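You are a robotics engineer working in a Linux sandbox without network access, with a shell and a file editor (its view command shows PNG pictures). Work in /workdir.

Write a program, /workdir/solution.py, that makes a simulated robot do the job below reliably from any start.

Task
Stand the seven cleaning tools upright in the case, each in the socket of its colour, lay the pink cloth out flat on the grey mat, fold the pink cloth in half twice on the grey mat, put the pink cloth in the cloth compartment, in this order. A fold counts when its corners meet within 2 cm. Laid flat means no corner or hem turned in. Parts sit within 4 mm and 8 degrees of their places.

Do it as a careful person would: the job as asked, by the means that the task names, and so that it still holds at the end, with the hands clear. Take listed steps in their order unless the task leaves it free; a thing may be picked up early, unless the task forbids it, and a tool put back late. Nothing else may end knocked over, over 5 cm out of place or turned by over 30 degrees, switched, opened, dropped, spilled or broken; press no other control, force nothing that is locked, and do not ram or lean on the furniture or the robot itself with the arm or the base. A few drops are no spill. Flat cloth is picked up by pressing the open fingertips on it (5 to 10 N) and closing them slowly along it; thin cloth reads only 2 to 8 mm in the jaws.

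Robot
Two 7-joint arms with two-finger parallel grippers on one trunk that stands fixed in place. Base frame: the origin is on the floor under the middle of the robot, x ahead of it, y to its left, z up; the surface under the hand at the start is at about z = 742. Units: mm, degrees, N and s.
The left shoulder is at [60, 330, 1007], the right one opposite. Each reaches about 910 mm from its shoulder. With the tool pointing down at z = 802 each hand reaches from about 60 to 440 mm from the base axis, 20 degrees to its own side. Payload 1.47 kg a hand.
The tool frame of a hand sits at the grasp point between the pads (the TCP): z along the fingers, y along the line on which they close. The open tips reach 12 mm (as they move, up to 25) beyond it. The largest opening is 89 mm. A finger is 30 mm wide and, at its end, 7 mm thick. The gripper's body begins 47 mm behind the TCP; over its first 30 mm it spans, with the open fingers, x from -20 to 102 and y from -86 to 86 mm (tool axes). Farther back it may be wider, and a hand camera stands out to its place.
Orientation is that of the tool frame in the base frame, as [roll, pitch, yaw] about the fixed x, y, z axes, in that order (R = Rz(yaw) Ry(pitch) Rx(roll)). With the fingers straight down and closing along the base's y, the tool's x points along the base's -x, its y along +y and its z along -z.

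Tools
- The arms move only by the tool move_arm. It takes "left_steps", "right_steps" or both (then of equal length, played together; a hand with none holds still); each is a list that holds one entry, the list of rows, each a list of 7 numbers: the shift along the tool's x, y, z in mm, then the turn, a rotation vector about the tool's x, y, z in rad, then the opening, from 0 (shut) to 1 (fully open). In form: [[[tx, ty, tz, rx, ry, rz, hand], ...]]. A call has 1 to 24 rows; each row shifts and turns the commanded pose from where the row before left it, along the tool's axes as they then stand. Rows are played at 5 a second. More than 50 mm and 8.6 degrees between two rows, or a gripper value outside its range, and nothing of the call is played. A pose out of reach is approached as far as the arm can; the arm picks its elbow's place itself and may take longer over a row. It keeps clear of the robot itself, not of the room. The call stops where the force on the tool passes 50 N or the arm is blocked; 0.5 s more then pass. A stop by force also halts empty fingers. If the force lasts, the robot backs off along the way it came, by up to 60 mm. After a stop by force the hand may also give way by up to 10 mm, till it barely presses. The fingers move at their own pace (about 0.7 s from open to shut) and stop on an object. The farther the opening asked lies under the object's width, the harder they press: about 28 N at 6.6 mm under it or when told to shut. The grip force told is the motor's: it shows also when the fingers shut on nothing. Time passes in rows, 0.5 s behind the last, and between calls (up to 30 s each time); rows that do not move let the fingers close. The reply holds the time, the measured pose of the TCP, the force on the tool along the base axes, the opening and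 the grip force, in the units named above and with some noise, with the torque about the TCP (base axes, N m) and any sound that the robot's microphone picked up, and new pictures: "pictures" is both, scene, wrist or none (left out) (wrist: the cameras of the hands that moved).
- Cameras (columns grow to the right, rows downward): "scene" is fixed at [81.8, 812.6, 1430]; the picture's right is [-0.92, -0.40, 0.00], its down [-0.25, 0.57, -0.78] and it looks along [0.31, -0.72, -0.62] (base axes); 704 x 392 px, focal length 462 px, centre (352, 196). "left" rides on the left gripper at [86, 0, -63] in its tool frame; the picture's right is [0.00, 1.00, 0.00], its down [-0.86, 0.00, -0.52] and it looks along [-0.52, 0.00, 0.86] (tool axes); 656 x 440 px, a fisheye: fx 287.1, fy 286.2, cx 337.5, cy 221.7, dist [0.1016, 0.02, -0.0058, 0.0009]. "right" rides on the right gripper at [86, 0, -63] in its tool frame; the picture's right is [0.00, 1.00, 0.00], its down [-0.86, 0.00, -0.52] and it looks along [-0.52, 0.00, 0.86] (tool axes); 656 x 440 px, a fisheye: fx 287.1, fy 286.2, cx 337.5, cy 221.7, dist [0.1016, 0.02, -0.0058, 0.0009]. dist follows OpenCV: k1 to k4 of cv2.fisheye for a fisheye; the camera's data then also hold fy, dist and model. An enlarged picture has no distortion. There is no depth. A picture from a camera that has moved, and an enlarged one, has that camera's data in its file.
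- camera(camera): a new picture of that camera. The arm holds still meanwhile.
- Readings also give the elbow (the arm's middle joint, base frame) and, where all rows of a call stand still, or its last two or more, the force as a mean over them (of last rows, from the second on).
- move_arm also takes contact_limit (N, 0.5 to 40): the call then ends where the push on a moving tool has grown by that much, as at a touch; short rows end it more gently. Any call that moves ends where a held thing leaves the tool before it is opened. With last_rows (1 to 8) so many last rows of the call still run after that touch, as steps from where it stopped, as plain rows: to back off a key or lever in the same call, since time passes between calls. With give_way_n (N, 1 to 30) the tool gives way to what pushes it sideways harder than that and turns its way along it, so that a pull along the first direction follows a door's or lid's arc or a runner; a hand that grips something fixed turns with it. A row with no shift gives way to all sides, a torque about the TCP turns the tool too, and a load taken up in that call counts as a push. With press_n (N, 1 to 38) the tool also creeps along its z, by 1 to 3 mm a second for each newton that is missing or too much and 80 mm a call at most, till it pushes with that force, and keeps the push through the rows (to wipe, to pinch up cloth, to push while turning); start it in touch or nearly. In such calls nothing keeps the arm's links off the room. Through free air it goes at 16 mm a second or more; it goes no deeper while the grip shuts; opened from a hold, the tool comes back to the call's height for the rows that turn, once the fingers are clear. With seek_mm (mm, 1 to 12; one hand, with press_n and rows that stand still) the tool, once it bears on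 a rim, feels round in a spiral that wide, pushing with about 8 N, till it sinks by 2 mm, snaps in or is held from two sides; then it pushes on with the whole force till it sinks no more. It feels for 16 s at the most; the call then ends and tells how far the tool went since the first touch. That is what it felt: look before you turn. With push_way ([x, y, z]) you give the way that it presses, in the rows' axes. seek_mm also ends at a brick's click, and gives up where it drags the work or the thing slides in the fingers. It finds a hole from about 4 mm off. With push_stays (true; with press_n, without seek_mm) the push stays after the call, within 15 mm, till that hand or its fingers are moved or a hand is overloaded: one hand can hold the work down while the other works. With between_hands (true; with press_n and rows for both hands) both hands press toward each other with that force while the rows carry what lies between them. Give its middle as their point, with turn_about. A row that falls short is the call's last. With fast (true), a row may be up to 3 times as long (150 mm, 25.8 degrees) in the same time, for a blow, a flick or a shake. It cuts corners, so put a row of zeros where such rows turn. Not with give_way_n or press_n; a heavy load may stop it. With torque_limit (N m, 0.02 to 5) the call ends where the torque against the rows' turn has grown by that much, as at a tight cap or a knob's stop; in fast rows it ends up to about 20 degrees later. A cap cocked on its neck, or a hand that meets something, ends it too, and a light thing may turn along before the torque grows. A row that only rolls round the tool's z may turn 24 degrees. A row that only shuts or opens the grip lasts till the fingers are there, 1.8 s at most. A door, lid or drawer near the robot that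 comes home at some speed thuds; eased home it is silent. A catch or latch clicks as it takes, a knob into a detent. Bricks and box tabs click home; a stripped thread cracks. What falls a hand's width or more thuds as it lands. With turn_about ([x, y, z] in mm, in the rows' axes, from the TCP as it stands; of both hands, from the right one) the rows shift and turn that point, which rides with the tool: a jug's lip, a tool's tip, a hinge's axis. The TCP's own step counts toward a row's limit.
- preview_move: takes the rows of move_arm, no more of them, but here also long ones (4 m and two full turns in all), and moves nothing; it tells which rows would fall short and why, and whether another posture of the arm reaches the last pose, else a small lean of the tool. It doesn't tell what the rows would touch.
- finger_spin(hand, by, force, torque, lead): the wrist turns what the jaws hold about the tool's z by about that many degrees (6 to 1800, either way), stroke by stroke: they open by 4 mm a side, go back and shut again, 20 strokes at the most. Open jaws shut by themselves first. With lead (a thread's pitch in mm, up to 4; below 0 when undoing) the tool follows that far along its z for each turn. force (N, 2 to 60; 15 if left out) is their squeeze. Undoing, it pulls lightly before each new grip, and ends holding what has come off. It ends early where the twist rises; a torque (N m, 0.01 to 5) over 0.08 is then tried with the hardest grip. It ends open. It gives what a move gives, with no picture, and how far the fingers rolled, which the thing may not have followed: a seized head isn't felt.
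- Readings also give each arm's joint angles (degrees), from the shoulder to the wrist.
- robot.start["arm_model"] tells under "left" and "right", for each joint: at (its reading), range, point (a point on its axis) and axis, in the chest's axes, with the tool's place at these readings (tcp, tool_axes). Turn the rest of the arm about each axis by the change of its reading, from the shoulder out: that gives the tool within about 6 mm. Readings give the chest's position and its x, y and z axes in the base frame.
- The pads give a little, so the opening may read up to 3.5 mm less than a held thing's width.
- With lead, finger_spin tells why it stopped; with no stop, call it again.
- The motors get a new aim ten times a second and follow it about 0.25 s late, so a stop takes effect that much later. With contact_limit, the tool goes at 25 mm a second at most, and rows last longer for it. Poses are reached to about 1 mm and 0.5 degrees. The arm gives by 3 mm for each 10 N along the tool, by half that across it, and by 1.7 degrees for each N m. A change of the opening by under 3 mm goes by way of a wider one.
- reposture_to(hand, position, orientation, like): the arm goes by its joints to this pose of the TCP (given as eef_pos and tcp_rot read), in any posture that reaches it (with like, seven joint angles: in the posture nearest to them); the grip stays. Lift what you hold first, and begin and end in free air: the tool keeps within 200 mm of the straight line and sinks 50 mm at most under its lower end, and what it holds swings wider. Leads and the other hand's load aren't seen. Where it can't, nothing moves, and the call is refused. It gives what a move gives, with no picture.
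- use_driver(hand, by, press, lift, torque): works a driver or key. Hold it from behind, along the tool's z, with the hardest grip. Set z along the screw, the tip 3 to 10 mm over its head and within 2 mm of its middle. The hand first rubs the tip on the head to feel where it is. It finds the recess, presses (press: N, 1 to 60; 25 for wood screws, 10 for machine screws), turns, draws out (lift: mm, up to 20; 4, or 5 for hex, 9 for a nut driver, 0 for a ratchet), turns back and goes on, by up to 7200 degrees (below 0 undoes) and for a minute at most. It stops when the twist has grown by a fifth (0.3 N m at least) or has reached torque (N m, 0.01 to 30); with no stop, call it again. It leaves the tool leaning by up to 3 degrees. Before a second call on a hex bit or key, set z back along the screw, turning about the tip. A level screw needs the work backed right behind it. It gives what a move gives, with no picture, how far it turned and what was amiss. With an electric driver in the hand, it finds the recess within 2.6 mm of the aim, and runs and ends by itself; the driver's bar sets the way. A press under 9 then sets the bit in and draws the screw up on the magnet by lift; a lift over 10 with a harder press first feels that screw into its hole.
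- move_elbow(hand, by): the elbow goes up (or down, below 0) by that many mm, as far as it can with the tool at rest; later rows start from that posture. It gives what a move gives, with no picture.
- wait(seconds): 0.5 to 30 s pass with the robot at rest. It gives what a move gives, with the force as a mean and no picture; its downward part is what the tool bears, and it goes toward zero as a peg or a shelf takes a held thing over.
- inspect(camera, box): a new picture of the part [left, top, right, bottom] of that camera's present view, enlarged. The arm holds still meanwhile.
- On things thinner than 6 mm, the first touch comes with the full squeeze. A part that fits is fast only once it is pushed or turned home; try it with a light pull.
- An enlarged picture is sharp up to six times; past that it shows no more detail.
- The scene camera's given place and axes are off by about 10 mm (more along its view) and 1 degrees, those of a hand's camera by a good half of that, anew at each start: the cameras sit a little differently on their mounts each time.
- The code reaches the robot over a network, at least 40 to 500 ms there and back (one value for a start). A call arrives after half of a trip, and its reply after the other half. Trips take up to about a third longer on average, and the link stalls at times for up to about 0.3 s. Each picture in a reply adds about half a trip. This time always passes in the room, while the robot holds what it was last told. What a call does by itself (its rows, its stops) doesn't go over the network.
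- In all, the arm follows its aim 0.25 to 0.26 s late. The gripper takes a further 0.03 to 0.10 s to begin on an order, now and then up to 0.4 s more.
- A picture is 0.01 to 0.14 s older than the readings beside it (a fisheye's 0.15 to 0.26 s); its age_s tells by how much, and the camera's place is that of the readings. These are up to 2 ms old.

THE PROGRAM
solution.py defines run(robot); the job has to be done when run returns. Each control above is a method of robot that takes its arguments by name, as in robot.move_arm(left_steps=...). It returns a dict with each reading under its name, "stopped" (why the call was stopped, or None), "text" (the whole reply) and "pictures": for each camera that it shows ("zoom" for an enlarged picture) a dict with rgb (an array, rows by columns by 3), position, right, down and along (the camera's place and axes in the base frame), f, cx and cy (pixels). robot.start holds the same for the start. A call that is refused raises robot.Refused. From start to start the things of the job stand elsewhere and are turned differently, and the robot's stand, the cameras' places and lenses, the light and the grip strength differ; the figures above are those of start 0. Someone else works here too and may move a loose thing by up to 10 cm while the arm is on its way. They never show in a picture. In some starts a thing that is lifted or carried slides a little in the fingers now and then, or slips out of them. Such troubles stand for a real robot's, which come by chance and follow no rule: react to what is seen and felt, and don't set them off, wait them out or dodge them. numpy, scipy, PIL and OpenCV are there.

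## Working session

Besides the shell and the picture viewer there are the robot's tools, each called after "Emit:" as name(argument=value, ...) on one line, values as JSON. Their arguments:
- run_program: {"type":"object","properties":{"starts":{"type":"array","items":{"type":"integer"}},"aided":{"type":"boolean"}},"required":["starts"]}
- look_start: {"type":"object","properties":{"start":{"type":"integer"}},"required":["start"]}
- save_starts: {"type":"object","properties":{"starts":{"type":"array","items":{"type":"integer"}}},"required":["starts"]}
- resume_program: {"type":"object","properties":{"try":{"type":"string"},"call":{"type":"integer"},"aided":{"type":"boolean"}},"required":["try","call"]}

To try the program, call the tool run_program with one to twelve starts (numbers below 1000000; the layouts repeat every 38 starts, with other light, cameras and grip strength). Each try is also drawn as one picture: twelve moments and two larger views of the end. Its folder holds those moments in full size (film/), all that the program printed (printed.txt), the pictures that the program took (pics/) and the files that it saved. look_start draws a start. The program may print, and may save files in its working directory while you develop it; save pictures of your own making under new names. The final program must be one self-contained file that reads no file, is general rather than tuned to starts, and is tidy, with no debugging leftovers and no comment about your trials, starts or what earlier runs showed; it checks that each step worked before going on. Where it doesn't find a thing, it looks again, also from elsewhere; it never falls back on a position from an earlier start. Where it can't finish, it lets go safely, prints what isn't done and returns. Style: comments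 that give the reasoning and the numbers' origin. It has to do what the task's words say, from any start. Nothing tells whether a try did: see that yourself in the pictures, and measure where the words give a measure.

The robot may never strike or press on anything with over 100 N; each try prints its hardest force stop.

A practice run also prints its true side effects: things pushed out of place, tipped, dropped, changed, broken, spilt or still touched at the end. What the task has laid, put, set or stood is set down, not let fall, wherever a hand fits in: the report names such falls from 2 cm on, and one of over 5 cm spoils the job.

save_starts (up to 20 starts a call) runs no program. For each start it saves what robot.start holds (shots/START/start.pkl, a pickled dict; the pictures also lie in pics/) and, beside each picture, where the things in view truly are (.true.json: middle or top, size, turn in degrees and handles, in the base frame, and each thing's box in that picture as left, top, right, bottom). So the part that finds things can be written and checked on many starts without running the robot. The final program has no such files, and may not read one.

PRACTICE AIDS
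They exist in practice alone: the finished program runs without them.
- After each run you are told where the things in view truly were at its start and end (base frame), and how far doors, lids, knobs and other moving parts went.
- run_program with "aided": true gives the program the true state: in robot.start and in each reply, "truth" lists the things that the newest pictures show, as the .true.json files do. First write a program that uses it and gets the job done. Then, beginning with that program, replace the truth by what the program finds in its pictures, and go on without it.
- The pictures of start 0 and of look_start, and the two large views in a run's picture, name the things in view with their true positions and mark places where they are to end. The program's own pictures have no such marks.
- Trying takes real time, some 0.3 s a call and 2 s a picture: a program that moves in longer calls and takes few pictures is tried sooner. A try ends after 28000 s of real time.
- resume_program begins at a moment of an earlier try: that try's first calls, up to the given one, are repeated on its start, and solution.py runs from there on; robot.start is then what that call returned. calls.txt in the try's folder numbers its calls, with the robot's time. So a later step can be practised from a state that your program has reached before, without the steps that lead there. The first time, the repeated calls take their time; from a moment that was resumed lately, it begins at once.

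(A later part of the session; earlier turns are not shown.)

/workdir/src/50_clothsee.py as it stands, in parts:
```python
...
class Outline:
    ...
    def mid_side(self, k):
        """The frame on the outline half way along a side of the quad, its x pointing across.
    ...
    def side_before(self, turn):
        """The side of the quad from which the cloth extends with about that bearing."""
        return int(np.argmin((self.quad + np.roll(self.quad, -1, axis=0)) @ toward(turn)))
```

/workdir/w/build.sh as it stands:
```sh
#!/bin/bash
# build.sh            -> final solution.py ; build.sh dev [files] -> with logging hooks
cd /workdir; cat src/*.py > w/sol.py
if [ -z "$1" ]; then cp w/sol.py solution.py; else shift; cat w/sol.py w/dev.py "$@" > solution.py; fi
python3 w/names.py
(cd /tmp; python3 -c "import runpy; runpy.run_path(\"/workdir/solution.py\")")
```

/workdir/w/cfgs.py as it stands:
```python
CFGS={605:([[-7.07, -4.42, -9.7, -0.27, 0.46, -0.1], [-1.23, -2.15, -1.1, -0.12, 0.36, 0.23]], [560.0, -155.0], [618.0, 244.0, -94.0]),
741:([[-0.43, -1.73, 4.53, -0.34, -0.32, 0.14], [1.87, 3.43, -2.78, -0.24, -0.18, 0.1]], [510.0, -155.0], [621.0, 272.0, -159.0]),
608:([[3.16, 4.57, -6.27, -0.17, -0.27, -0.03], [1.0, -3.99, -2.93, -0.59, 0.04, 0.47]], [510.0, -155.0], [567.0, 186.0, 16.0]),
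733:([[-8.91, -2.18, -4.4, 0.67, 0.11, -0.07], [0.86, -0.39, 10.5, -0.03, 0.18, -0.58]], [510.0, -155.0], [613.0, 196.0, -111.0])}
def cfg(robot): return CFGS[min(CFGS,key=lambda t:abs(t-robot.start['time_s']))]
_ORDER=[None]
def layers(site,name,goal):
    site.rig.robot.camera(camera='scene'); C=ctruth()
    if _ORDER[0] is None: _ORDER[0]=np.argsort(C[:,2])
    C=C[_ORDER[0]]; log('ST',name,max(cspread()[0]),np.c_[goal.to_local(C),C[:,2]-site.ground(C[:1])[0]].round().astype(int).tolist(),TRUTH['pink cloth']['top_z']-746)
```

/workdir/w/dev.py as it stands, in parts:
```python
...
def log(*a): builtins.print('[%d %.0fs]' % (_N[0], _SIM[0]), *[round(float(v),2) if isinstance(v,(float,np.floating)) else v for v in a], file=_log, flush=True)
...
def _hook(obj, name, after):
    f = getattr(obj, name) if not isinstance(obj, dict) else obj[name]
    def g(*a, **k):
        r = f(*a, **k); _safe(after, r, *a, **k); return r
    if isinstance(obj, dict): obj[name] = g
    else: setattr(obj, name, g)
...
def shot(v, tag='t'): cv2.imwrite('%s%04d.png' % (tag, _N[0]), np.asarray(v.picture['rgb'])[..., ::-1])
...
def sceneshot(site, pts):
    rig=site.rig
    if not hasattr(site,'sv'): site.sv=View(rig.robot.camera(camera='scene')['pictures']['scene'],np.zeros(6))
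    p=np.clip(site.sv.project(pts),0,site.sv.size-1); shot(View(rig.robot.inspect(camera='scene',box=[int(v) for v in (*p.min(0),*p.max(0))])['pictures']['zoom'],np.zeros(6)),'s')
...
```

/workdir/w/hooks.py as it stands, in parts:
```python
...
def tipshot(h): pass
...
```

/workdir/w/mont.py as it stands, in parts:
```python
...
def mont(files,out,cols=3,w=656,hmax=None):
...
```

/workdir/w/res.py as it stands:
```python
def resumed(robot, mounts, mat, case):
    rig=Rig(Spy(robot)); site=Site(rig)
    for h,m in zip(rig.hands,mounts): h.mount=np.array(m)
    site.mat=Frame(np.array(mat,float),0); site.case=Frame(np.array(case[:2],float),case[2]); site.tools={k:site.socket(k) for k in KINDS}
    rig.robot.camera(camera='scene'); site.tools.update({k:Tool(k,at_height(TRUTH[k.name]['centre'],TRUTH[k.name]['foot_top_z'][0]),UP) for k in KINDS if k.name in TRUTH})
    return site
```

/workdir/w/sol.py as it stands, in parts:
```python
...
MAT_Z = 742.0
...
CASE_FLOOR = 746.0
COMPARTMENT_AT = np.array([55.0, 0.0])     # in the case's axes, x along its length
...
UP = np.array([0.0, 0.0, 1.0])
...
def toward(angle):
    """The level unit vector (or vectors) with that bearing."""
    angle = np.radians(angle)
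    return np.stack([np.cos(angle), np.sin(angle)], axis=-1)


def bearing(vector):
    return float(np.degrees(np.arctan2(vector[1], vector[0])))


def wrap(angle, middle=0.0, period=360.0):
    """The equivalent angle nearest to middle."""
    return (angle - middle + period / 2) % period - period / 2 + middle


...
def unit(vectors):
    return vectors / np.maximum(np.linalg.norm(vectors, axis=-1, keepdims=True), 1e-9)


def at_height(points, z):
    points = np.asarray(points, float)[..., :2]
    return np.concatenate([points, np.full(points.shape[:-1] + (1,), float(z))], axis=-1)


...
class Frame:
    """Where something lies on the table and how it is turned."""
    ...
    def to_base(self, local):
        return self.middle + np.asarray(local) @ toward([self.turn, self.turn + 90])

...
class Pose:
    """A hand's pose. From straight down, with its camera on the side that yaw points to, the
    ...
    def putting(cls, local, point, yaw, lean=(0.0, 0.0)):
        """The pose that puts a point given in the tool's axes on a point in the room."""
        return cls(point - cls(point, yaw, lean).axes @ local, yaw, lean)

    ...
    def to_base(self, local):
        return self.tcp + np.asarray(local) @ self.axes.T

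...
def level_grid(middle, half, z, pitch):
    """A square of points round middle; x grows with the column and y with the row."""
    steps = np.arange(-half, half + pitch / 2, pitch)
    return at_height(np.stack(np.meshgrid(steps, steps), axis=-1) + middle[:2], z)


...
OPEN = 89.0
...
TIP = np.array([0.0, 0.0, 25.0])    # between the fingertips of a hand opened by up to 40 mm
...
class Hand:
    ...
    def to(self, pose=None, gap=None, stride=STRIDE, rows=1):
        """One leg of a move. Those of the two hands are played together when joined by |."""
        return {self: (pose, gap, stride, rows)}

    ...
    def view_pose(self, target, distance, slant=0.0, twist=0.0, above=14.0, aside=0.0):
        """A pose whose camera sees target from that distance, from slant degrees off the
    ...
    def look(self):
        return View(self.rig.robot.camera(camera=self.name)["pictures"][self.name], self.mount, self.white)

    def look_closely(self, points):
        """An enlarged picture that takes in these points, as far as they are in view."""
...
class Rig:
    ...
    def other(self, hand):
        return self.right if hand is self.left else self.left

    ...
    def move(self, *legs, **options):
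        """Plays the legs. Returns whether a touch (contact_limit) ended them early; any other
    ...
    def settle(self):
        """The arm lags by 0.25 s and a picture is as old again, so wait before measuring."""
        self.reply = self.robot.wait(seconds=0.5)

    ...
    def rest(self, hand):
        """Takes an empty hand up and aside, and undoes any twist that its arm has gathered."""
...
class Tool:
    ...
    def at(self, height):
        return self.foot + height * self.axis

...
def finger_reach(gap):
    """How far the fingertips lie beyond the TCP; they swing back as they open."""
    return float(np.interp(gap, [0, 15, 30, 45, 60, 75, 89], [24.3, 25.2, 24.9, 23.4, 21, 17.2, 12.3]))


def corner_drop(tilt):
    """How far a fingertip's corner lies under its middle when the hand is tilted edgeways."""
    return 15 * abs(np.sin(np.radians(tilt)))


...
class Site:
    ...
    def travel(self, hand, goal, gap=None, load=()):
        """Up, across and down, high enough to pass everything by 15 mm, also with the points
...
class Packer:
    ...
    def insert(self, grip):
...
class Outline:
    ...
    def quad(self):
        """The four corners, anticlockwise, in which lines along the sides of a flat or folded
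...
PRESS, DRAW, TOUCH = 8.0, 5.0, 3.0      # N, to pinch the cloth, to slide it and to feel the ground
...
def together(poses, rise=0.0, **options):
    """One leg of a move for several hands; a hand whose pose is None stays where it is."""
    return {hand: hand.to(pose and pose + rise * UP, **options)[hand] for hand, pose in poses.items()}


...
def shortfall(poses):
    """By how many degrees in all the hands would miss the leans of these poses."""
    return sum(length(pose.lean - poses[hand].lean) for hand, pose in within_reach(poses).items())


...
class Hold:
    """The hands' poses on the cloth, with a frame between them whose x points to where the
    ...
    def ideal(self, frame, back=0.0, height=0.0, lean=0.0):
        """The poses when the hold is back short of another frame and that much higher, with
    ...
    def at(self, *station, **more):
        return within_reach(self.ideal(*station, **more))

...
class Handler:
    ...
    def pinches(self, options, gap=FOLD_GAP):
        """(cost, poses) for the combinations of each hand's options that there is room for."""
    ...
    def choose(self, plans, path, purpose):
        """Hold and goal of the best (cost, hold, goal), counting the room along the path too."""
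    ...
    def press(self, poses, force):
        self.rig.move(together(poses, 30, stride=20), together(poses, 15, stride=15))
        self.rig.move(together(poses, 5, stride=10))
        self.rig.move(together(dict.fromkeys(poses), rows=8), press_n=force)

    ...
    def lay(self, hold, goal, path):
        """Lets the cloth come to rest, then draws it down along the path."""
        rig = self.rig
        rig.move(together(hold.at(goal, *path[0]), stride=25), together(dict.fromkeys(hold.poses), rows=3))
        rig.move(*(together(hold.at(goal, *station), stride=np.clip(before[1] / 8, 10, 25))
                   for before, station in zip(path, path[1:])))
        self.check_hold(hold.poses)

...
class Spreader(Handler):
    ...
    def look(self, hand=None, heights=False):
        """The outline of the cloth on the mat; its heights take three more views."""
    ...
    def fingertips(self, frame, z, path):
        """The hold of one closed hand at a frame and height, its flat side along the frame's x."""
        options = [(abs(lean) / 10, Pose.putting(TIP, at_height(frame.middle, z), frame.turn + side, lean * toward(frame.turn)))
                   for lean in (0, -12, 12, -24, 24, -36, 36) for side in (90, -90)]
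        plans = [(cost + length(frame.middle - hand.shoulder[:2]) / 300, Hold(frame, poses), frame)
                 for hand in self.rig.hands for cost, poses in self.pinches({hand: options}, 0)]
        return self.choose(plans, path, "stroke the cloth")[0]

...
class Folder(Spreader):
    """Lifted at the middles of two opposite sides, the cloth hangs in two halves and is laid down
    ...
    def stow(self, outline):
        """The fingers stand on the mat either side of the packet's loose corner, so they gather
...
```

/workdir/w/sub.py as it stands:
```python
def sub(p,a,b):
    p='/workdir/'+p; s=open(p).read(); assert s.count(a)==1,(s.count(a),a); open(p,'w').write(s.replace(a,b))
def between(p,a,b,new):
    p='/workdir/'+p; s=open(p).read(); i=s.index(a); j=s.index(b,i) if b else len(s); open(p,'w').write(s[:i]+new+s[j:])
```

Emit:
resume_program(try="087_start72", call=366, aided=true)

```text
start 72: the program ran to its end; ended at 722 s after 83 calls; force stops 0; side effects: none; picture: runs/088_start72/film.png
truly, at the start (base frame, mm): black kit case middle [567.0, 186.0, 755.0], turned 16.0 degrees; blue screen spray middle [555.0, 417.0, 788.0], turned -69.0 degrees; red air duster middle [351.0, 394.0, 792.0], turned -154.0 degrees; purple dropper bottle middle [362.0, 148.0, 779.0], turned -159.0 degrees; yellow keyboard brush middle [411.0, 353.0, 783.0], turned -110.0 degrees; green gel pot middle [448.0, 433.0, 768.0], turned 152.0 degrees; orange swab tube middle [311.0, 117.0, 782.0], turned -117.0 degrees; teal lens pen middle [321.0, 239.0, 778.0], turned 50.0 degrees; pink cloth middle [526.0, -103.0, 762.0], its own corners [[477.0, -30.0, 753.0], [516.0, -92.0, 743.0], [469.0, -133.0, 754.0], [602.0, -35.0, 743.0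]], 26% lying open; grey mat top [510.0, -155.0, 742.0], turned -90.0 degrees; cloth compartment top [619.0, 201.0, 746.0], turned 16.0 degrees
truly, at the end (base frame, mm): black kit case middle [567.0, 186.0, 755.0], turned 16.0 degrees; blue screen spray middle [433.0, 211.0, 794.0], turned -97.0 degrees; red air duster middle [449.0, 151.0, 798.0], turned 148.0 degrees; purple dropper bottle middle [467.0, 91.0, 785.0], turned -179.0 degrees; yellow keyboard brush middle [482.0, 232.0, 789.0], turned 177.0 degrees; green gel pot middle [493.0, 188.0, 774.0], turned 119.0 degrees; orange swab tube middle [508.0, 143.0, 788.0], turned -135.0 degrees; teal lens pen middle [519.0, 100.0, 784.0], turned 44.0 degrees; pink cloth middle [597.0, 164.0, 757.0], its own corners [[567.0, 94.0, 751.0], [565.0, 94.0, 747.0], [553.0, 109.0, 747.0], [558.0, 92.0, 761.0]], 21% lying open; grey mat top [510.0, -155.0, 742.0], turned -90.0 degrees; cloth compartment top [619.0, 201.0, 746.0], turned 16.0 degrees
truly, parts that move: light switch rocker turns from -7 (shut) to 7 (open) degrees: 7 at the start, 7 to 7 on the way, 7 at the end
```

```bash
cd /workdir; grep -hE "\] ST |Error|Trace|NoRoom|pinched" runs/088*/log.txt; python3 w/mont.py 3 600 runs/088*/z0*.png
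```

```text
[24 636s] ST before 10 [[-23, -1, 1], [-22, 0, 3], [-20, 1, 6], [-21, 0, 11]] 25.0
[31 650s] pinched l 5.9 corner [-23.4  -5.7  -2. ]
[41 668s] ST laid 13 [[-18, 0, 16], [-22, 2, 18], [-15, 1, 29], [-17, -1, 25]] 43.0
[44 671s] ST released 33 [[-21, 6, 1], [-24, 23, 11], [-13, 8, 29], [-19, 0, 34]] 50.0
[54 685s] ST pat66 41 [[-24, -6, 1], [-25, 22, 4], [-19, 12, 24], [-17, -2, 37]] 40.0
[59 691s] ST pat42 34 [[-24, -12, 1], [-27, 22, 6], [-23, 6, 11], [-20, -3, 13]] 27.0
[64 697s] ST pat18 36 [[-24, -14, 1], [-27, 22, 7], [-23, 6, 8], [-21, -3, 10]] 27.0
[69 702s] ST pat-4 36 [[-25, -12, 1], [-28, 24, 6], [-24, 8, 6], [-23, -2, 7]] 27.0
[80 719s] ST stroked 22 [[-47, -3, 1], [-40, 15, 1], [-52, 2, 15], [-46, -4, 5]] 34.0
```

View /workdir/w/a.png

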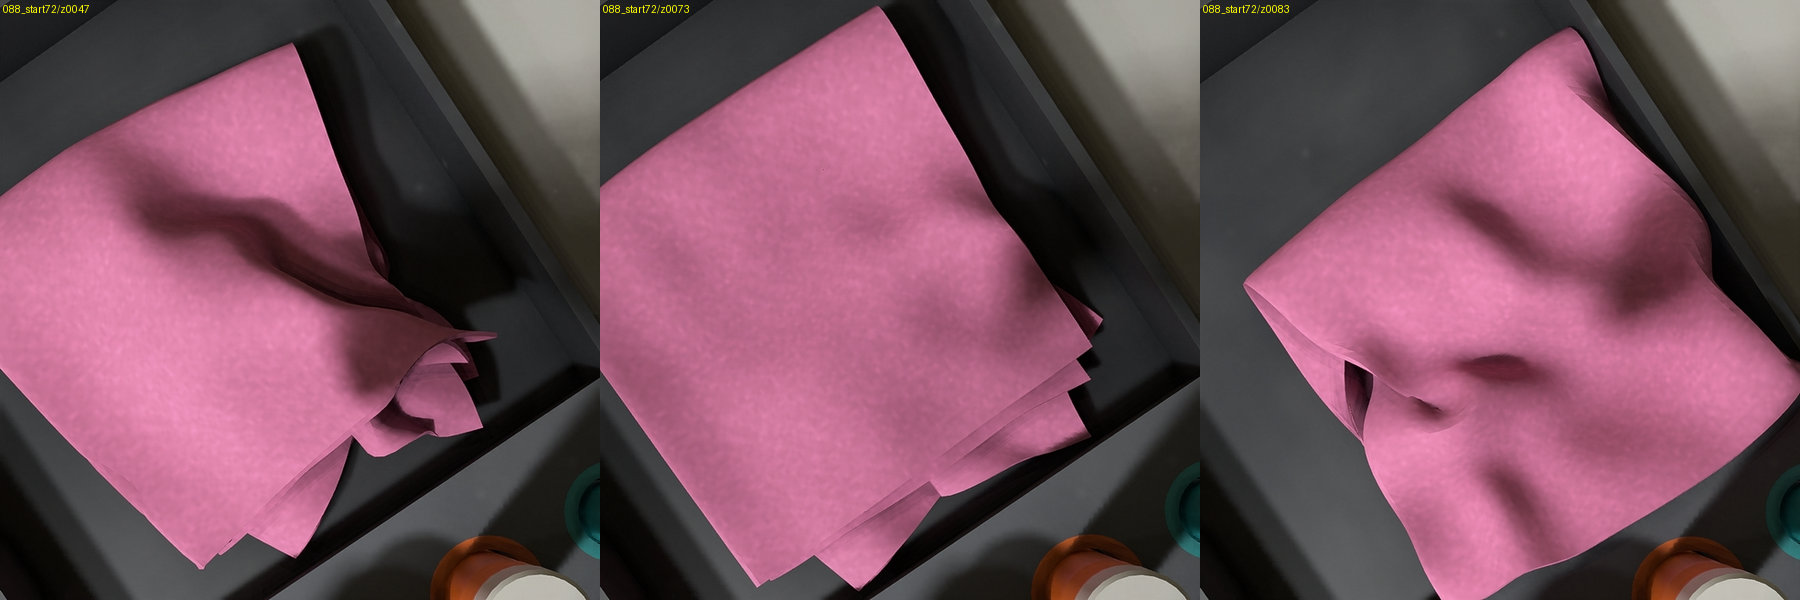

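```bash
cd /workdir; cat > w/exp26.py <<'E'
def run(robot):
    site=resumed(robot,*cfg(robot)); f=Folder(site); rig=site.rig; hand=rig.left
    def photo(goal):
        rig.rest(rig.right); rig.move(hand.to(hand.view_pose(at_height(goal.to_base((50,0)),755),260,20),OPEN)); rig.settle(); shot(hand.look_closely(level_grid(goal.to_base((60,0)),85,755,85)),'z')
    old=Folder.pat
    def pats(frame,z,backs,name,ref):
        path=[(b,0) for b in backs]; h=f.fingertips(frame,z,path)
        for hd,pose in h.at(frame,path[0][0],50).items(): rig.rest(rig.other(hd)); site.travel(hd,pose,0)
        for st in path:
            poses=h.at(frame,*st); f.press(poses,DRAW); rig.move(together(poses,45,stride=10)); layers(site,name+'%d'%st[0],ref)
    def pat(s,hold,goal,ground=MAT_Z):
        if ground==MAT_Z:
            old(s,hold,goal); return layers(site,'before',goal)
        layers(site,'released',goal)
        pats(goal,CASE_FLOOR,(0,30),'pat',goal); photo(goal)
    Folder.pat=pat
    _hook(Handler,'lay',lambda r,s,h,g,p:layers(site,'laid',g))
    try:
        o=f.look(); f.trails=[180,90]
        k=np.argmax(o.quad@toward(f.trails).sum(0)); L,P,O,Q=np.roll(o.quad,-k,0); ref=Frame(L+24*unit(O-L),bearing(O-L)); layers(site,'start',ref)
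        for E in (P,Q):
            pats(Frame(E+18*unit(O-E)+9*unit(L-E),bearing(L-E)),MAT_Z,(0,),'crease',ref)
        photo(ref); o=f.look()
        f.stow(o)
    except Exception:
        log(traceback.format_exc())
E
w/build.sh dev w/cfgs.py w/res.py w/hooks.py w/exp26.py
```

```text
(no output)
```

Emit:
resume_program(try="087_start72", call=366, aided=true)

```text
start 72: the program ran to its end; ended at 728 s after 85 calls; force stops 0; side effects: none; picture: runs/089_start72/film.png
truly, at the start (base frame, mm): black kit case middle [567.0, 186.0, 755.0], turned 16.0 degrees; blue screen spray middle [555.0, 417.0, 788.0], turned -69.0 degrees; red air duster middle [351.0, 394.0, 792.0], turned -154.0 degrees; purple dropper bottle middle [362.0, 148.0, 779.0], turned -159.0 degrees; yellow keyboard brush middle [411.0, 353.0, 783.0], turned -110.0 degrees; green gel pot middle [448.0, 433.0, 768.0], turned 152.0 degrees; orange swab tube middle [311.0, 117.0, 782.0], turned -117.0 degrees; teal lens pen middle [321.0, 239.0, 778.0], turned 50.0 degrees; pink cloth middle [526.0, -103.0, 762.0], its own corners [[477.0, -30.0, 753.0], [516.0, -92.0, 743.0], [469.0, -133.0, 754.0], [602.0, -35.0, 743.0]], 26% lying open; grey mat top [510.0, -155.0, 742.0], turned -90.0 degrees; cloth compartment top [619.0, 201.0, 746.0], turned 16.0 degrees
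truly, at the end (base frame, mm): black kit case middle [567.0, 186.0, 755.0], turned 16.0 degrees; blue screen spray middle [433.0, 211.0, 794.0], turned -97.0 degrees; red air duster middle [449.0, 151.0, 798.0], turned 148.0 degrees; purple dropper bottle middle [467.0, 91.0, 785.0], turned -179.0 degrees; yellow keyboard brush middle [482.0, 232.0, 789.0], turned 177.0 degrees; green gel pot middle [493.0, 188.0, 774.0], turned 119.0 degrees; orange swab tube middle [508.0, 143.0, 788.0], turned -135.0 degrees; teal lens pen middle [519.0, 100.0, 784.0], turned 44.0 degrees; pink cloth middle [619.0, 197.0, 752.0], its own corners [[590.0, 118.0, 756.0], [574.0, 110.0, 747.0], [576.0, 110.0, 751.0], [575.0, 127.0, 753.0]], 24% lying open; grey mat top [510.0, -155.0, 742.0], turned -90.0 degrees; cloth compartment top [619.0, 201.0, 746.0], turned 16.0 degrees
truly, parts that move: light switch rocker turns from -7 (shut) to 7 (open) degrees: 7 at the start, 7 to 7 on the way, 7 at the end
```

```bash
cd /workdir; grep -hE "\] ST |Error|Trace|NoRoom|pinched" runs/089*/log.txt; python3 w/mont.py 3 600 runs/089*/z0*.png runs/089*/s0*.png
```

```text
[10 615s] ST start 10 [[-24, -1, 1], [-22, 0, 3], [-20, 1, 6], [-22, 0, 11]] 25.0
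[17 624s] ST crease0 10 [[-24, -1, 1], [-22, 0, 3], [-20, 1, 6], [-22, 0, 11]] 26.0
[24 634s] ST crease0 10 [[-24, -1, 1], [-22, 0, 3], [-20, 1, 6], [-22, 0, 11]] 25.0
[50 674s] ST before 10 [[-23, -1, 1], [-22, 1, 3], [-20, 2, 6], [-22, 1, 11]] 25.0
[57 688s] pinched l 6.0 corner [-18.   -2.5 -13.6]
[67 705s] ST laid 20 [[-19, 2, 16], [-14, 2, 29], [-11, -1, 26], [-12, -1, 35]] 44.0
[70 708s] ST released 33 [[-27, 3, 2], [-24, 1, 19], [-11, 7, 31], [-14, -8, 29]] 36.0
[77 718s] ST pat0 19 [[-29, -1, 1], [-28, -3, 5], [-13, 8, 9], [-15, -11, 9]] 29.0
[82 725s] ST pat30 20 [[-29, -3, 1], [-28, -5, 5], [-14, 4, 7], [-14, -13, 10]] 29.0
```

View /workdir/w/a.png

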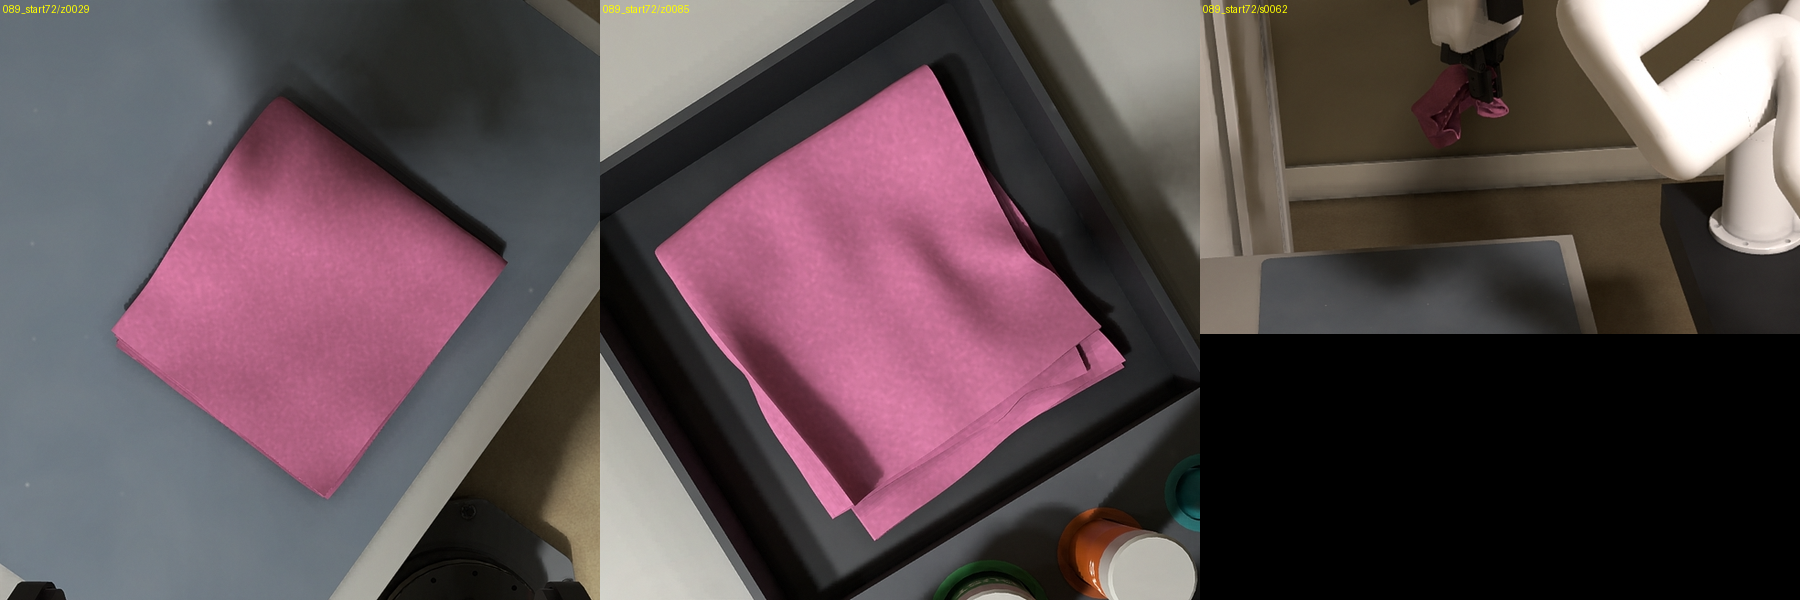

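```bash
cd /workdir; cat > w/exp27.py <<'E'
TB,TG,T0,T1,TF=46,62,4,10,6
TPATH=((95,215,40),(95,95,40),(85,70,40),(55,40,35),(25,20,20),(0,7,0))
def run(robot):
    site=resumed(robot,*cfg(robot)); f=Folder(site); rig=site.rig; hand=rig.left; case=site.case
    def photo(goal):
        rig.rest(rig.right); rig.move(hand.to(hand.view_pose(at_height(goal.to_base((20,0)),755),260,20),OPEN)); rig.settle(); shot(hand.look_closely(level_grid(goal.to_base((20,0)),85,755,85)),'z')
    def side():
        T=hand.tip; sceneshot(site,np.array([T+[90,90,50],T-[90,90,-50],T+[90,90,-90],T-[90,90,90]])); shot(hand.look(),'z')
    try:
        o=f.look(); f.trails=[180,90]; k=o.side_before(90); k2=(k+2)%4
        a,b=sorted((o.mid_side(k),o.mid_side(k2)),key=lambda e:e.middle[1]); turn=a.turn
        frame=Frame(a.middle+TB*toward(turn),turn); layers(site,'start',frame); log('ST frame',frame,o.sides)
        rig.rest(rig.right); d=at_height(toward(turn),0)
        options=[(abs(e)/10,Pose.putting(TIP,at_height(frame.middle,MAT_Z+3+corner_drop(e)),yaw,T1*toward(turn)+e*toward(turn+90))) for e in (0,) for yaw in (turn+90,turn-90)]
        plans=[]
        for (cost,poses),q in itertools.product(list(f.pinches({hand:options},TG)),(0,90,-90,180)):
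            hold,trail=Hold(frame,poses),case.turn+q; goal=Frame(case.to_base(COMPARTMENT_AT)-(72-TB)*toward(trail),trail)
            with suppress(Setback):
                plans.append((cost+abs(q)/180+abs(wrap(trail-turn))/180+sum(shortfall(hold.ideal(goal,*s)) for s in TPATH)/40,hold,goal))
        hold,goal=f.choose(plans,TPATH,'x'); log('ST goal',goal.turn-case.turn,hold.leaning,[shortfall(hold.ideal(goal,*s)) for s in TPATH])
        end=hold.poses[hand]; tip=np.array([0,0,finger_reach(TG)])
        start=Pose.putting(tip,at_height(frame.middle,MAT_Z+2)-(TG/2-3)*d,end.yaw,T0*toward(turn))
        site.travel(hand,start+60*UP,TG); f.press({hand:start},TF); side()
        p=hand.pose; fin=Pose.putting(TIP,p.to_base(TIP)+(TG/2-3)*d,end.yaw,end.lean)
        with suppress(Slipped): rig.move(hand.to(fin,0,rows=12),hand.to(rows=2),press_n=TF)
        layers(site,'closed %.1f'%hand.gap,frame); side()
        rig.move(together(hold.at(frame,0,12),stride=5),*(together(hold.at(frame,0.6*back,*rest),stride=15) for back,*rest in TPATH[-2:0:-1]))
        rig.settle(); layers(site,'hang %.1f'%hand.gap,frame); side()
        rig.move(together(hold.at(frame,57,*TPATH[0][1:]),stride=25))
        f.lay(hold,goal,TPATH); layers(site,'laid',goal); side()
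        p=hand.pose; rig.move(hand.to(p+at_height(-15*toward(goal.turn),2),40,rows=4)); rig.move(hand.to(hand.pose+90*UP,stride=15)); layers(site,'released',goal); photo(goal)
    except Exception:
        log(traceback.format_exc())
E
sed -n '/def mid_side/,/^$/p;/def side_before/,/^$/p' src/50_clothsee.py; w/build.sh dev w/cfgs.py w/res.py w/hooks.py w/exp27.py
cat > w/st.sh <<'E'
cd /workdir; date; grep -hE -A0 "\] ST |Error|Trace|NoRoom|Slipped|Setback|stopped" runs/$1*/log.txt | cut -c1-230; python3 w/mont.py 5 400 runs/$1*/z0*.png runs/$1*/s0*.png
E
chmod +x w/st.sh
```

```text
    def mid_side(self, k):
        """The frame on the outline half way along a side of the quad, its x pointing across.
        What a hem lacks in length has gone into ridges, which show as kinks in the outline."""
        middles = (self.quad + np.roll(self.quad, -1, axis=0)) / 2
        frame = Frame(middles[k % 4], bearing(middles[(k + 2) % 4] - middles[k % 4]))
        inward, along = frame.to_local(self.points).T
        start, end = along[inward < 25].min(), along[inward < 25].max()
        stations = np.linspace(start + 20, end - 20, 35)
        edge = np.array([inward[np.abs(along - station) < 1].min() for station in stations])
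        kinks = np.abs(np.diff(edge) - np.median(np.diff(edge))) ** 3 + 0.01
        lacking = np.clip(CLOTH_SIZE + 5 - (end - start), 0, 16) * (end - start > 1.5 * HALF)
        shift = lacking / 2 * np.average(np.repeat([-1, 1], 17), weights=kinks)
        return Frame(frame.to_base((edge[13:22].mean(), stations[17] + shift)), frame.turn)

    def side_before(self, turn):
        """The side of the quad from which the cloth extends with about that bearing."""
        return int(np.argmin((self.quad + np.roll(self.quad, -1, axis=0)) @ toward(turn)))
```

Emit:
resume_program(try="087_start72", call=366, aided=true)

```text
start 72: the program ran to its end; ended at 656 s after 40 calls; force stops 0; side effects: none; picture: runs/090_start72/film.png
truly, at the start (base frame, mm): black kit case middle [567.0, 186.0, 755.0], turned 16.0 degrees; blue screen spray middle [555.0, 417.0, 788.0], turned -69.0 degrees; red air duster middle [351.0, 394.0, 792.0], turned -154.0 degrees; purple dropper bottle middle [362.0, 148.0, 779.0], turned -159.0 degrees; yellow keyboard brush middle [411.0, 353.0, 783.0], turned -110.0 degrees; green gel pot middle [448.0, 433.0, 768.0], turned 152.0 degrees; orange swab tube middle [311.0, 117.0, 782.0], turned -117.0 degrees; teal lens pen middle [321.0, 239.0, 778.0], turned 50.0 degrees; pink cloth middle [526.0, -103.0, 762.0], its own corners [[477.0, -30.0, 753.0], [516.0, -92.0, 743.0], [469.0, -133.0, 754.0], [602.0, -35.0, 743.0]], 26% lying open; grey mat top [510.0, -155.0, 742.0], turned -90.0 degrees; cloth compartment top [619.0, 201.0, 746.0], turned 16.0 degrees
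truly, at the end (base frame, mm): black kit case middle [567.0, 186.0, 755.0], turned 16.0 degrees; blue screen spray middle [433.0, 211.0, 794.0], turned -97.0 degrees; red air duster middle [449.0, 151.0, 798.0], turned 148.0 degrees; purple dropper bottle middle [467.0, 91.0, 785.0], turned -179.0 degrees; yellow keyboard brush middle [482.0, 232.0, 789.0], turned 177.0 degrees; green gel pot middle [493.0, 188.0, 774.0], turned 119.0 degrees; orange swab tube middle [508.0, 143.0, 788.0], turned -135.0 degrees; teal lens pen middle [519.0, 100.0, 784.0], turned 44.0 degrees; pink cloth middle [619.0, 206.0, 759.0], its own corners [[541.0, 239.0, 753.0], [554.0, 210.0, 747.0], [539.0, 230.0, 747.0], [610.0, 229.0, 762.0]], 21% lying open; grey mat top [510.0, -155.0, 742.0], turned -90.0 degrees; cloth compartment top [619.0, 201.0, 746.0], turned 16.0 degrees
truly, parts that move: light switch rocker turns from -7 (shut) to 7 (open) degrees: 7 at the start, 7 to 7 on the way, 7 at the end
```

```bash
cd /workdir; w/st.sh 090
```

```text
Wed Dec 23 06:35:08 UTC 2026
[10 615s] ST start 10 [[90, 62, 1], [90, 60, 3], [90, 58, 6], [90, 60, 11]] 25.0
[10 615s] ST frame Frame(middle=array([ 406.4, -185.6]), turn=86.8995290881013) [129.8 136.4 124.8 141.7]
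--
[11 618s] ST goal 90.0 1 [np.float64(0.0), np.float64(0.0), np.float64(0.0), np.float64(0.0), np.float64(0.0), np.float64(0.0)]
--
[21 632s] ST closed 9.1 13 [[90, 62, 1], [95, 60, 2], [94, 58, 6], [83, 61, 9]] 32.0
--
[26 637s] ST hang 7.2 26 [[91, 62, 1], [107, 57, 1], [107, 41, 3], [95, 53, 12]] 111.0
--
[32 648s] ST laid 72 [[52, 60, 1], [75, 68, 1], [54, 0, 17], [82, 62, 9]] 48.0
--
[37 652s] ST released 72 [[53, 61, 1], [76, 70, 1], [55, 2, 16], [84, 65, 7]] 38.0
```

View /workdir/w/a.png

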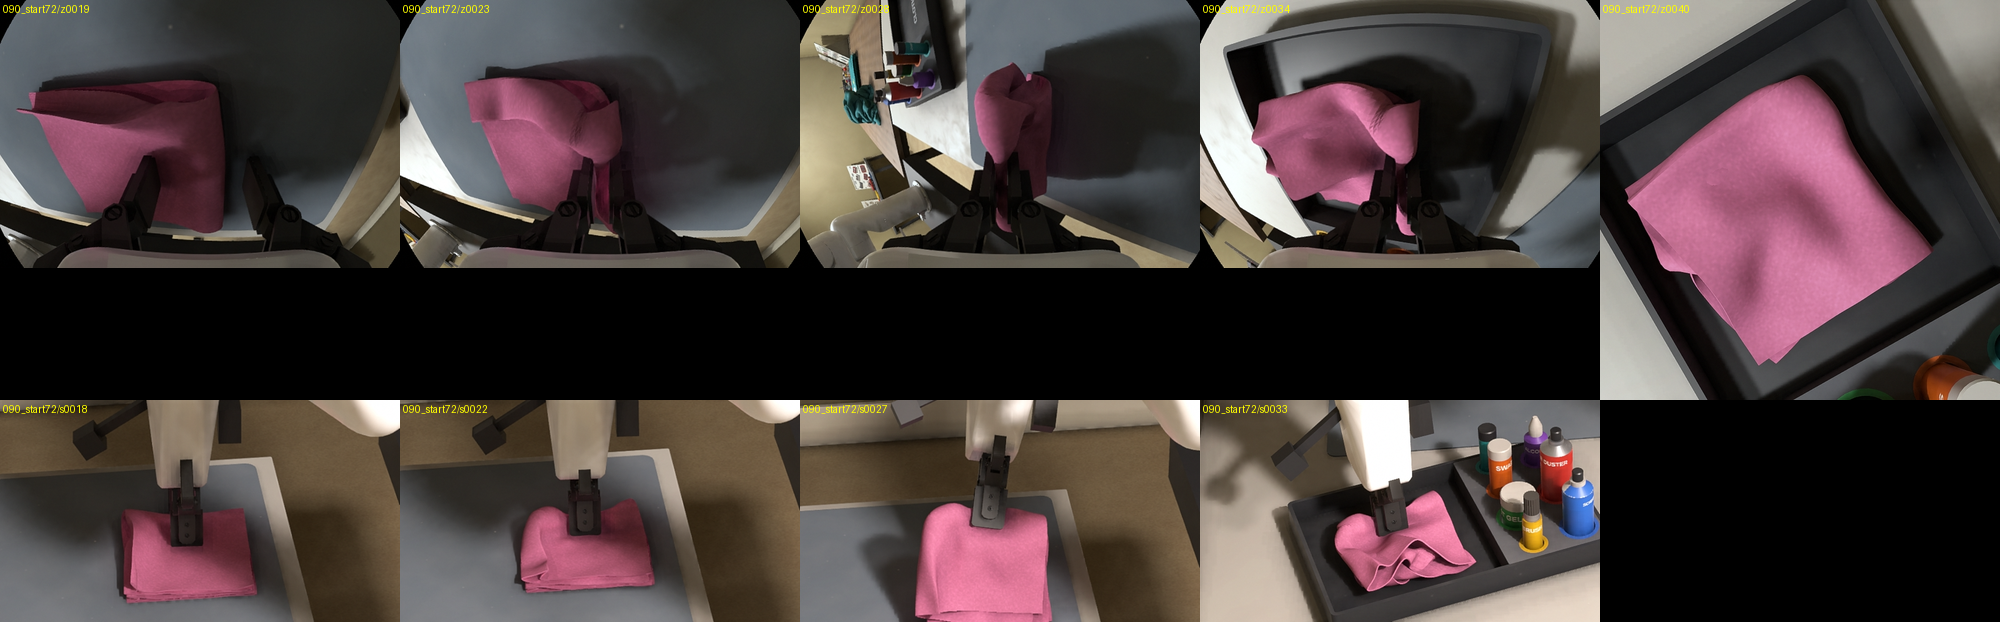

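```bash
cd /workdir; python3 - <<'E'
import sys; sys.path.insert(0,'w')
from sub import sub
sub('w/exp27.py','46,62,4,10,6','38,58,4,10,6')
sub('w/exp27.py','((95,215,40),(95,95,40),(85,70,40),(55,40,35),(25,20,20),(0,7,0))','((130,240,40),(130,120,40),(92,105,40),(62,82,40),(38,52,35),(18,25,20),(0,7,0))')
sub('w/exp27.py','''k=o.side_before(90); k2=(k+2)%4
        a,b=sorted((o.mid_side(k),o.mid_side(k2)),key=lambda e:e.middle[1]);''','a=o.mid_side(o.side_before(180));')
sub('w/exp27.py','(72-TB)','(78-TB)')
sub('w/exp27.py',"rig.move(together(hold.at(frame,57,*TPATH[0][1:]),stride=25))","rig.move(together(hold.at(frame,78,*TPATH[0][1:]),stride=25)); rig.settle(); layers(site,'high',frame)")
E
w/build.sh dev w/cfgs.py w/res.py w/hooks.py w/exp27.py
```

```text
(no output)
```

Emit:
resume_program(try="087_start72", call=366, aided=true)

```text
start 72: the program ran to its end; ended at 663 s after 46 calls; force stops 0; side effects: none; picture: runs/091_start72/film.png
truly, at the start (base frame, mm): black kit case middle [567.0, 186.0, 755.0], turned 16.0 degrees; blue screen spray middle [555.0, 417.0, 788.0], turned -69.0 degrees; red air duster middle [351.0, 394.0, 792.0], turned -154.0 degrees; purple dropper bottle middle [362.0, 148.0, 779.0], turned -159.0 degrees; yellow keyboard brush middle [411.0, 353.0, 783.0], turned -110.0 degrees; green gel pot middle [448.0, 433.0, 768.0], turned 152.0 degrees; orange swab tube middle [311.0, 117.0, 782.0], turned -117.0 degrees; teal lens pen middle [321.0, 239.0, 778.0], turned 50.0 degrees; pink cloth middle [526.0, -103.0, 762.0], its own corners [[477.0, -30.0, 753.0], [516.0, -92.0, 743.0], [469.0, -133.0, 754.0], [602.0, -35.0, 743.0]], 26% lying open; grey mat top [510.0, -155.0, 742.0], turned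 -90.0 degrees; cloth compartment top [619.0, 201.0, 746.0], turned 16.0 degrees
truly, at the end (base frame, mm): black kit case middle [566.0, 187.0, 755.0], turned 17.0 degrees; blue screen spray middle [432.0, 211.0, 794.0], turned -97.0 degrees; red air duster middle [449.0, 151.0, 798.0], turned 148.0 degrees; purple dropper bottle middle [467.0, 91.0, 785.0], turned -178.0 degrees; yellow keyboard brush middle [481.0, 232.0, 789.0], turned 177.0 degrees; green gel pot middle [493.0, 189.0, 774.0], turned 119.0 degrees; orange swab tube middle [508.0, 143.0, 788.0], turned -134.0 degrees; teal lens pen middle [519.0, 101.0, 784.0], turned 44.0 degrees; pink cloth middle [620.0, 210.0, 753.0], its own corners [[571.0, 143.0, 758.0], [622.0, 110.0, 755.0], [590.0, 118.0, 747.0], [575.0, 139.0, 752.0]], 27% lying open; grey mat top [510.0, -155.0, 742.0], turned -90.0 degrees; cloth compartment top [619.0, 202.0, 746.0], turned 17.0 degrees
truly, parts that move: light switch rocker turns from -7 (shut) to 7 (open) degrees: 7 at the start, 7 to 7 on the way, 7 at the end
```

```bash
cd /workdir; w/st.sh 091
```

```text
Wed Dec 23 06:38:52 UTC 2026
[10 615s] ST start 10 [[85, -70, 1], [83, -70, 3], [81, -69, 6], [83, -70, 11]] 25.0
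[10 615s] ST frame Frame(middle=array([ 433.3, -161.9]), turn=179.8009336709375) [129.8 136.4 124.8 141.7]
--
[11 618s] ST goal -90.0 1 [np.float64(0.0), np.float64(0.0), np.float64(0.0), np.float64(0.0), np.float64(0.0), np.float64(0.0), np.float64(0.0)]
--
[21 632s] ST closed 7.1 12 [[86, -70, 1], [84, -70, 3], [79, -69, 6], [77, -69, 10]] 35.0
--
[27 638s] ST hang 3.7 49 [[88, -25, 1], [90, -38, 1], [98, -46, 24], [104, -54, 38]] 140.0
--
[33 643s] ST high 80 [[81, 7, 103], [87, -24, 120], [95, -37, 145], [100, -48, 158]] 267.0
--
[38 655s] ST laid 64 [[129, -23, 9], [111, -51, 1], [87, -60, 5], [80, -64, 12]] 44.0
--
[43 659s] ST released 60 [[128, -23, 9], [112, -52, 1], [87, -60, 6], [82, -63, 12]] 35.0
```

View /workdir/w/a.png

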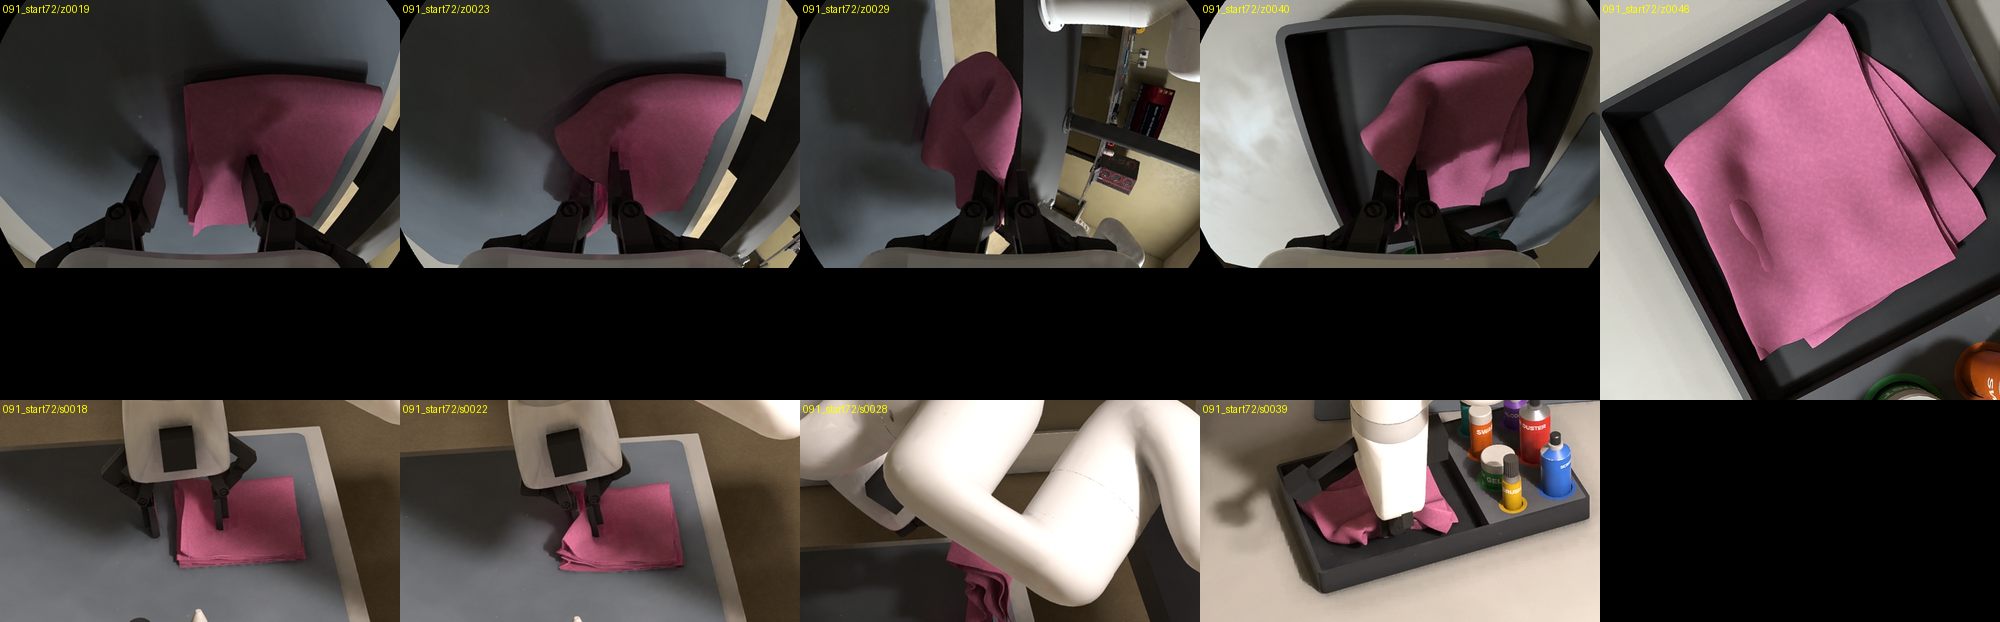

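```bash
cd /workdir; for r in 090 091; do grep -A22 "ST goal" runs/$r*/log.txt | grep e_arm | sed -E 's/J\[[^]]*\]//g' | cut -c1-150; done; python3 - <<'E'
import sys; sys.path.insert(0,'w')
from sub import sub
sub('w/exp27.py','38,58,4,10,6','48,62,3,3,10')
sub('w/exp27.py','a=o.mid_side(o.side_before(180));','a=o.mid_side(o.side_before(90)); a=Frame(a.middle+20*toward(180),a.turn);')
sub('w/exp27.py','-(78-TB)*toward(trail),trail)','-(78-TB)*toward(trail)+20*toward(trail+90),trail)')
sub('w/exp27.py',"layers(site,'high',frame)","layers(site,'high %.1f'%hand.gap,frame); side(); tipshot(hand)")
sub('w/exp27.py','((130,240,40),(130,120,40),(92,105,40),(62,82,40),(38,52,35),(18,25,20),(0,7,0))','((135,240,40),(135,135,40),(92,115,40),(60,86,40),(38,52,35),(18,25,20),(0,7,0))')
E
w/build.sh dev w/cfgs.py w/res.py w/hooks.py w/exp27.py; sed -i 's#s0\*.png#[st]0*.png#' w/st.sh
```

```text
[12 619s]   . e_arm 1  1r L [ 361.4  500.1 1028.1] F[ 0.4 -0.5 -0.5] g88.9/0   
[13 623s]   . e_arm 19  3r L [ 407.7 -215.2  827.2] F[ 0.4 -0.4  0.6] g62.4/0   
[14 625s]   . e_arm 3  3r L [ 403.9 -214.2  778.3] F[0.9 0.3 0.3] g62.4/0   
[15 626s]   . e_arm 1  2r L [ 405.2 -214.4  768.8] F[0.9 0.2 0.7] g62.4/0   
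[16 628s]   . e_arm 8 {'press_n': 6} 6r L [ 405.3 -215.8  763.9] F[-1.5 -0.3  4.9] M[-15  -9   4] rot[ 0.4 -3.6] g63.4/2   
[20 632s]   . e_arm 14 {'press_n': 6} 16r L [ 406.5 -193.   770.6] F[ 0.  -4.   5.6] M[-7 -2  0] rot[-0.1 -9.8] g9.1/28   
[24 636s]   . e_arm 12  14r L [ 405.5 -141.6  854.1] F[ 0.1 -0.1 -0.8] g7.2/23   
[29 639s]   . e_arm 6  7r L [ 402.3 -142.1  979.5] F[ 0.1  0.7 -1.1] g7.2/23   
[30 644s]   . e_arm 21  14r L [607.2 249.  976.5] F[0.  0.7 0.1] g6.7/22   
[31 648s]   . e_arm 19  21r L [627.5 170.9 779.2] F[-1.4 -1.6  2.2] g6.7/21   
[35 650s]   . e_arm 4  6r L [631.6 157.1 779.7] F[0.4 0.  0.7] g39.9/0   
[36 652s]   . e_arm 6  3r L [631.1 157.5 868.4] F[-0.2  0.5  0.2] g39.9/0   
[38 654s]   . e_arm 8  1r L [525.5 218.7 913.1] F[-0.6  0.   0.9] g88.7/0   
[12 619s]   . e_arm 1  1r L [ 361.4  500.1 1028.1] F[ 0.4 -0.5 -0.5] g88.9/0   
[13 624s]   . e_arm 19  4r L [ 461.7 -162.   828. ] F[ 0.4 -0.5  0.7] g58.0/0   
[14 625s]   . e_arm 3  2r L [ 461.  -161.3  778.6] F[1.  0.2 0.6] g58.0/0   
[15 626s]   . e_arm 1  2r L [ 461.4 -161.9  770.2] F[0.8 0.1 0.9] g58.0/0   
[16 628s]   . e_arm 8 {'press_n': 6} 8r L [ 462.1 -161.7  764.8] F[-1.   1.6  5.2] M[ 6  4 -2] rot[-0.1  3.7] g59.0/2   
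[20 632s]   . e_arm 14 {'press_n': 6} 14r L [ 441.8 -162.   769.8] F[3.4 0.7 6.2] M[5 2 0] rot[0.2 9.7] g7.1/5   
[25 637s]   . e_arm 15  17r L [ 371.6 -160.5  877.4] F[ 0.3 -0.2 -0.5] g3.7/28   
[31 642s]   . e_arm 6  6r L [ 373.8 -158.6 1002.6] F[-0.3 -0.1 -0.7] g3.7/28   
[35 650s]   . e_arm 24  23r L [637.3 133.6 999.7] F[0.3 0.6 0.2] g3.7/28   
[36 650s]   . e_arm 1  2r L [637.4 133.6 999.8] F[ 0.2 -0.2 -0.7] g3.7/28   
[37 655s]   . e_arm 21  20r L [607.1 243.1 779.1] F[ 0.1 -1.6  3.3] g3.7/28   
[41 657s]   . e_arm 4  6r L [603.1 256.2 779. ] F[ 0.2 -3.1  1.1] g38.8/0   
[42 659s]   . e_arm 6  4r L [602.6 256.7 869. ] F[-0.8  0.3 -0.6] g39.6/0   
[44 661s]   . e_arm 7  2r L [518.  240.7 911.9] F[0.1 0.7 0.2] g88.5/0   
```

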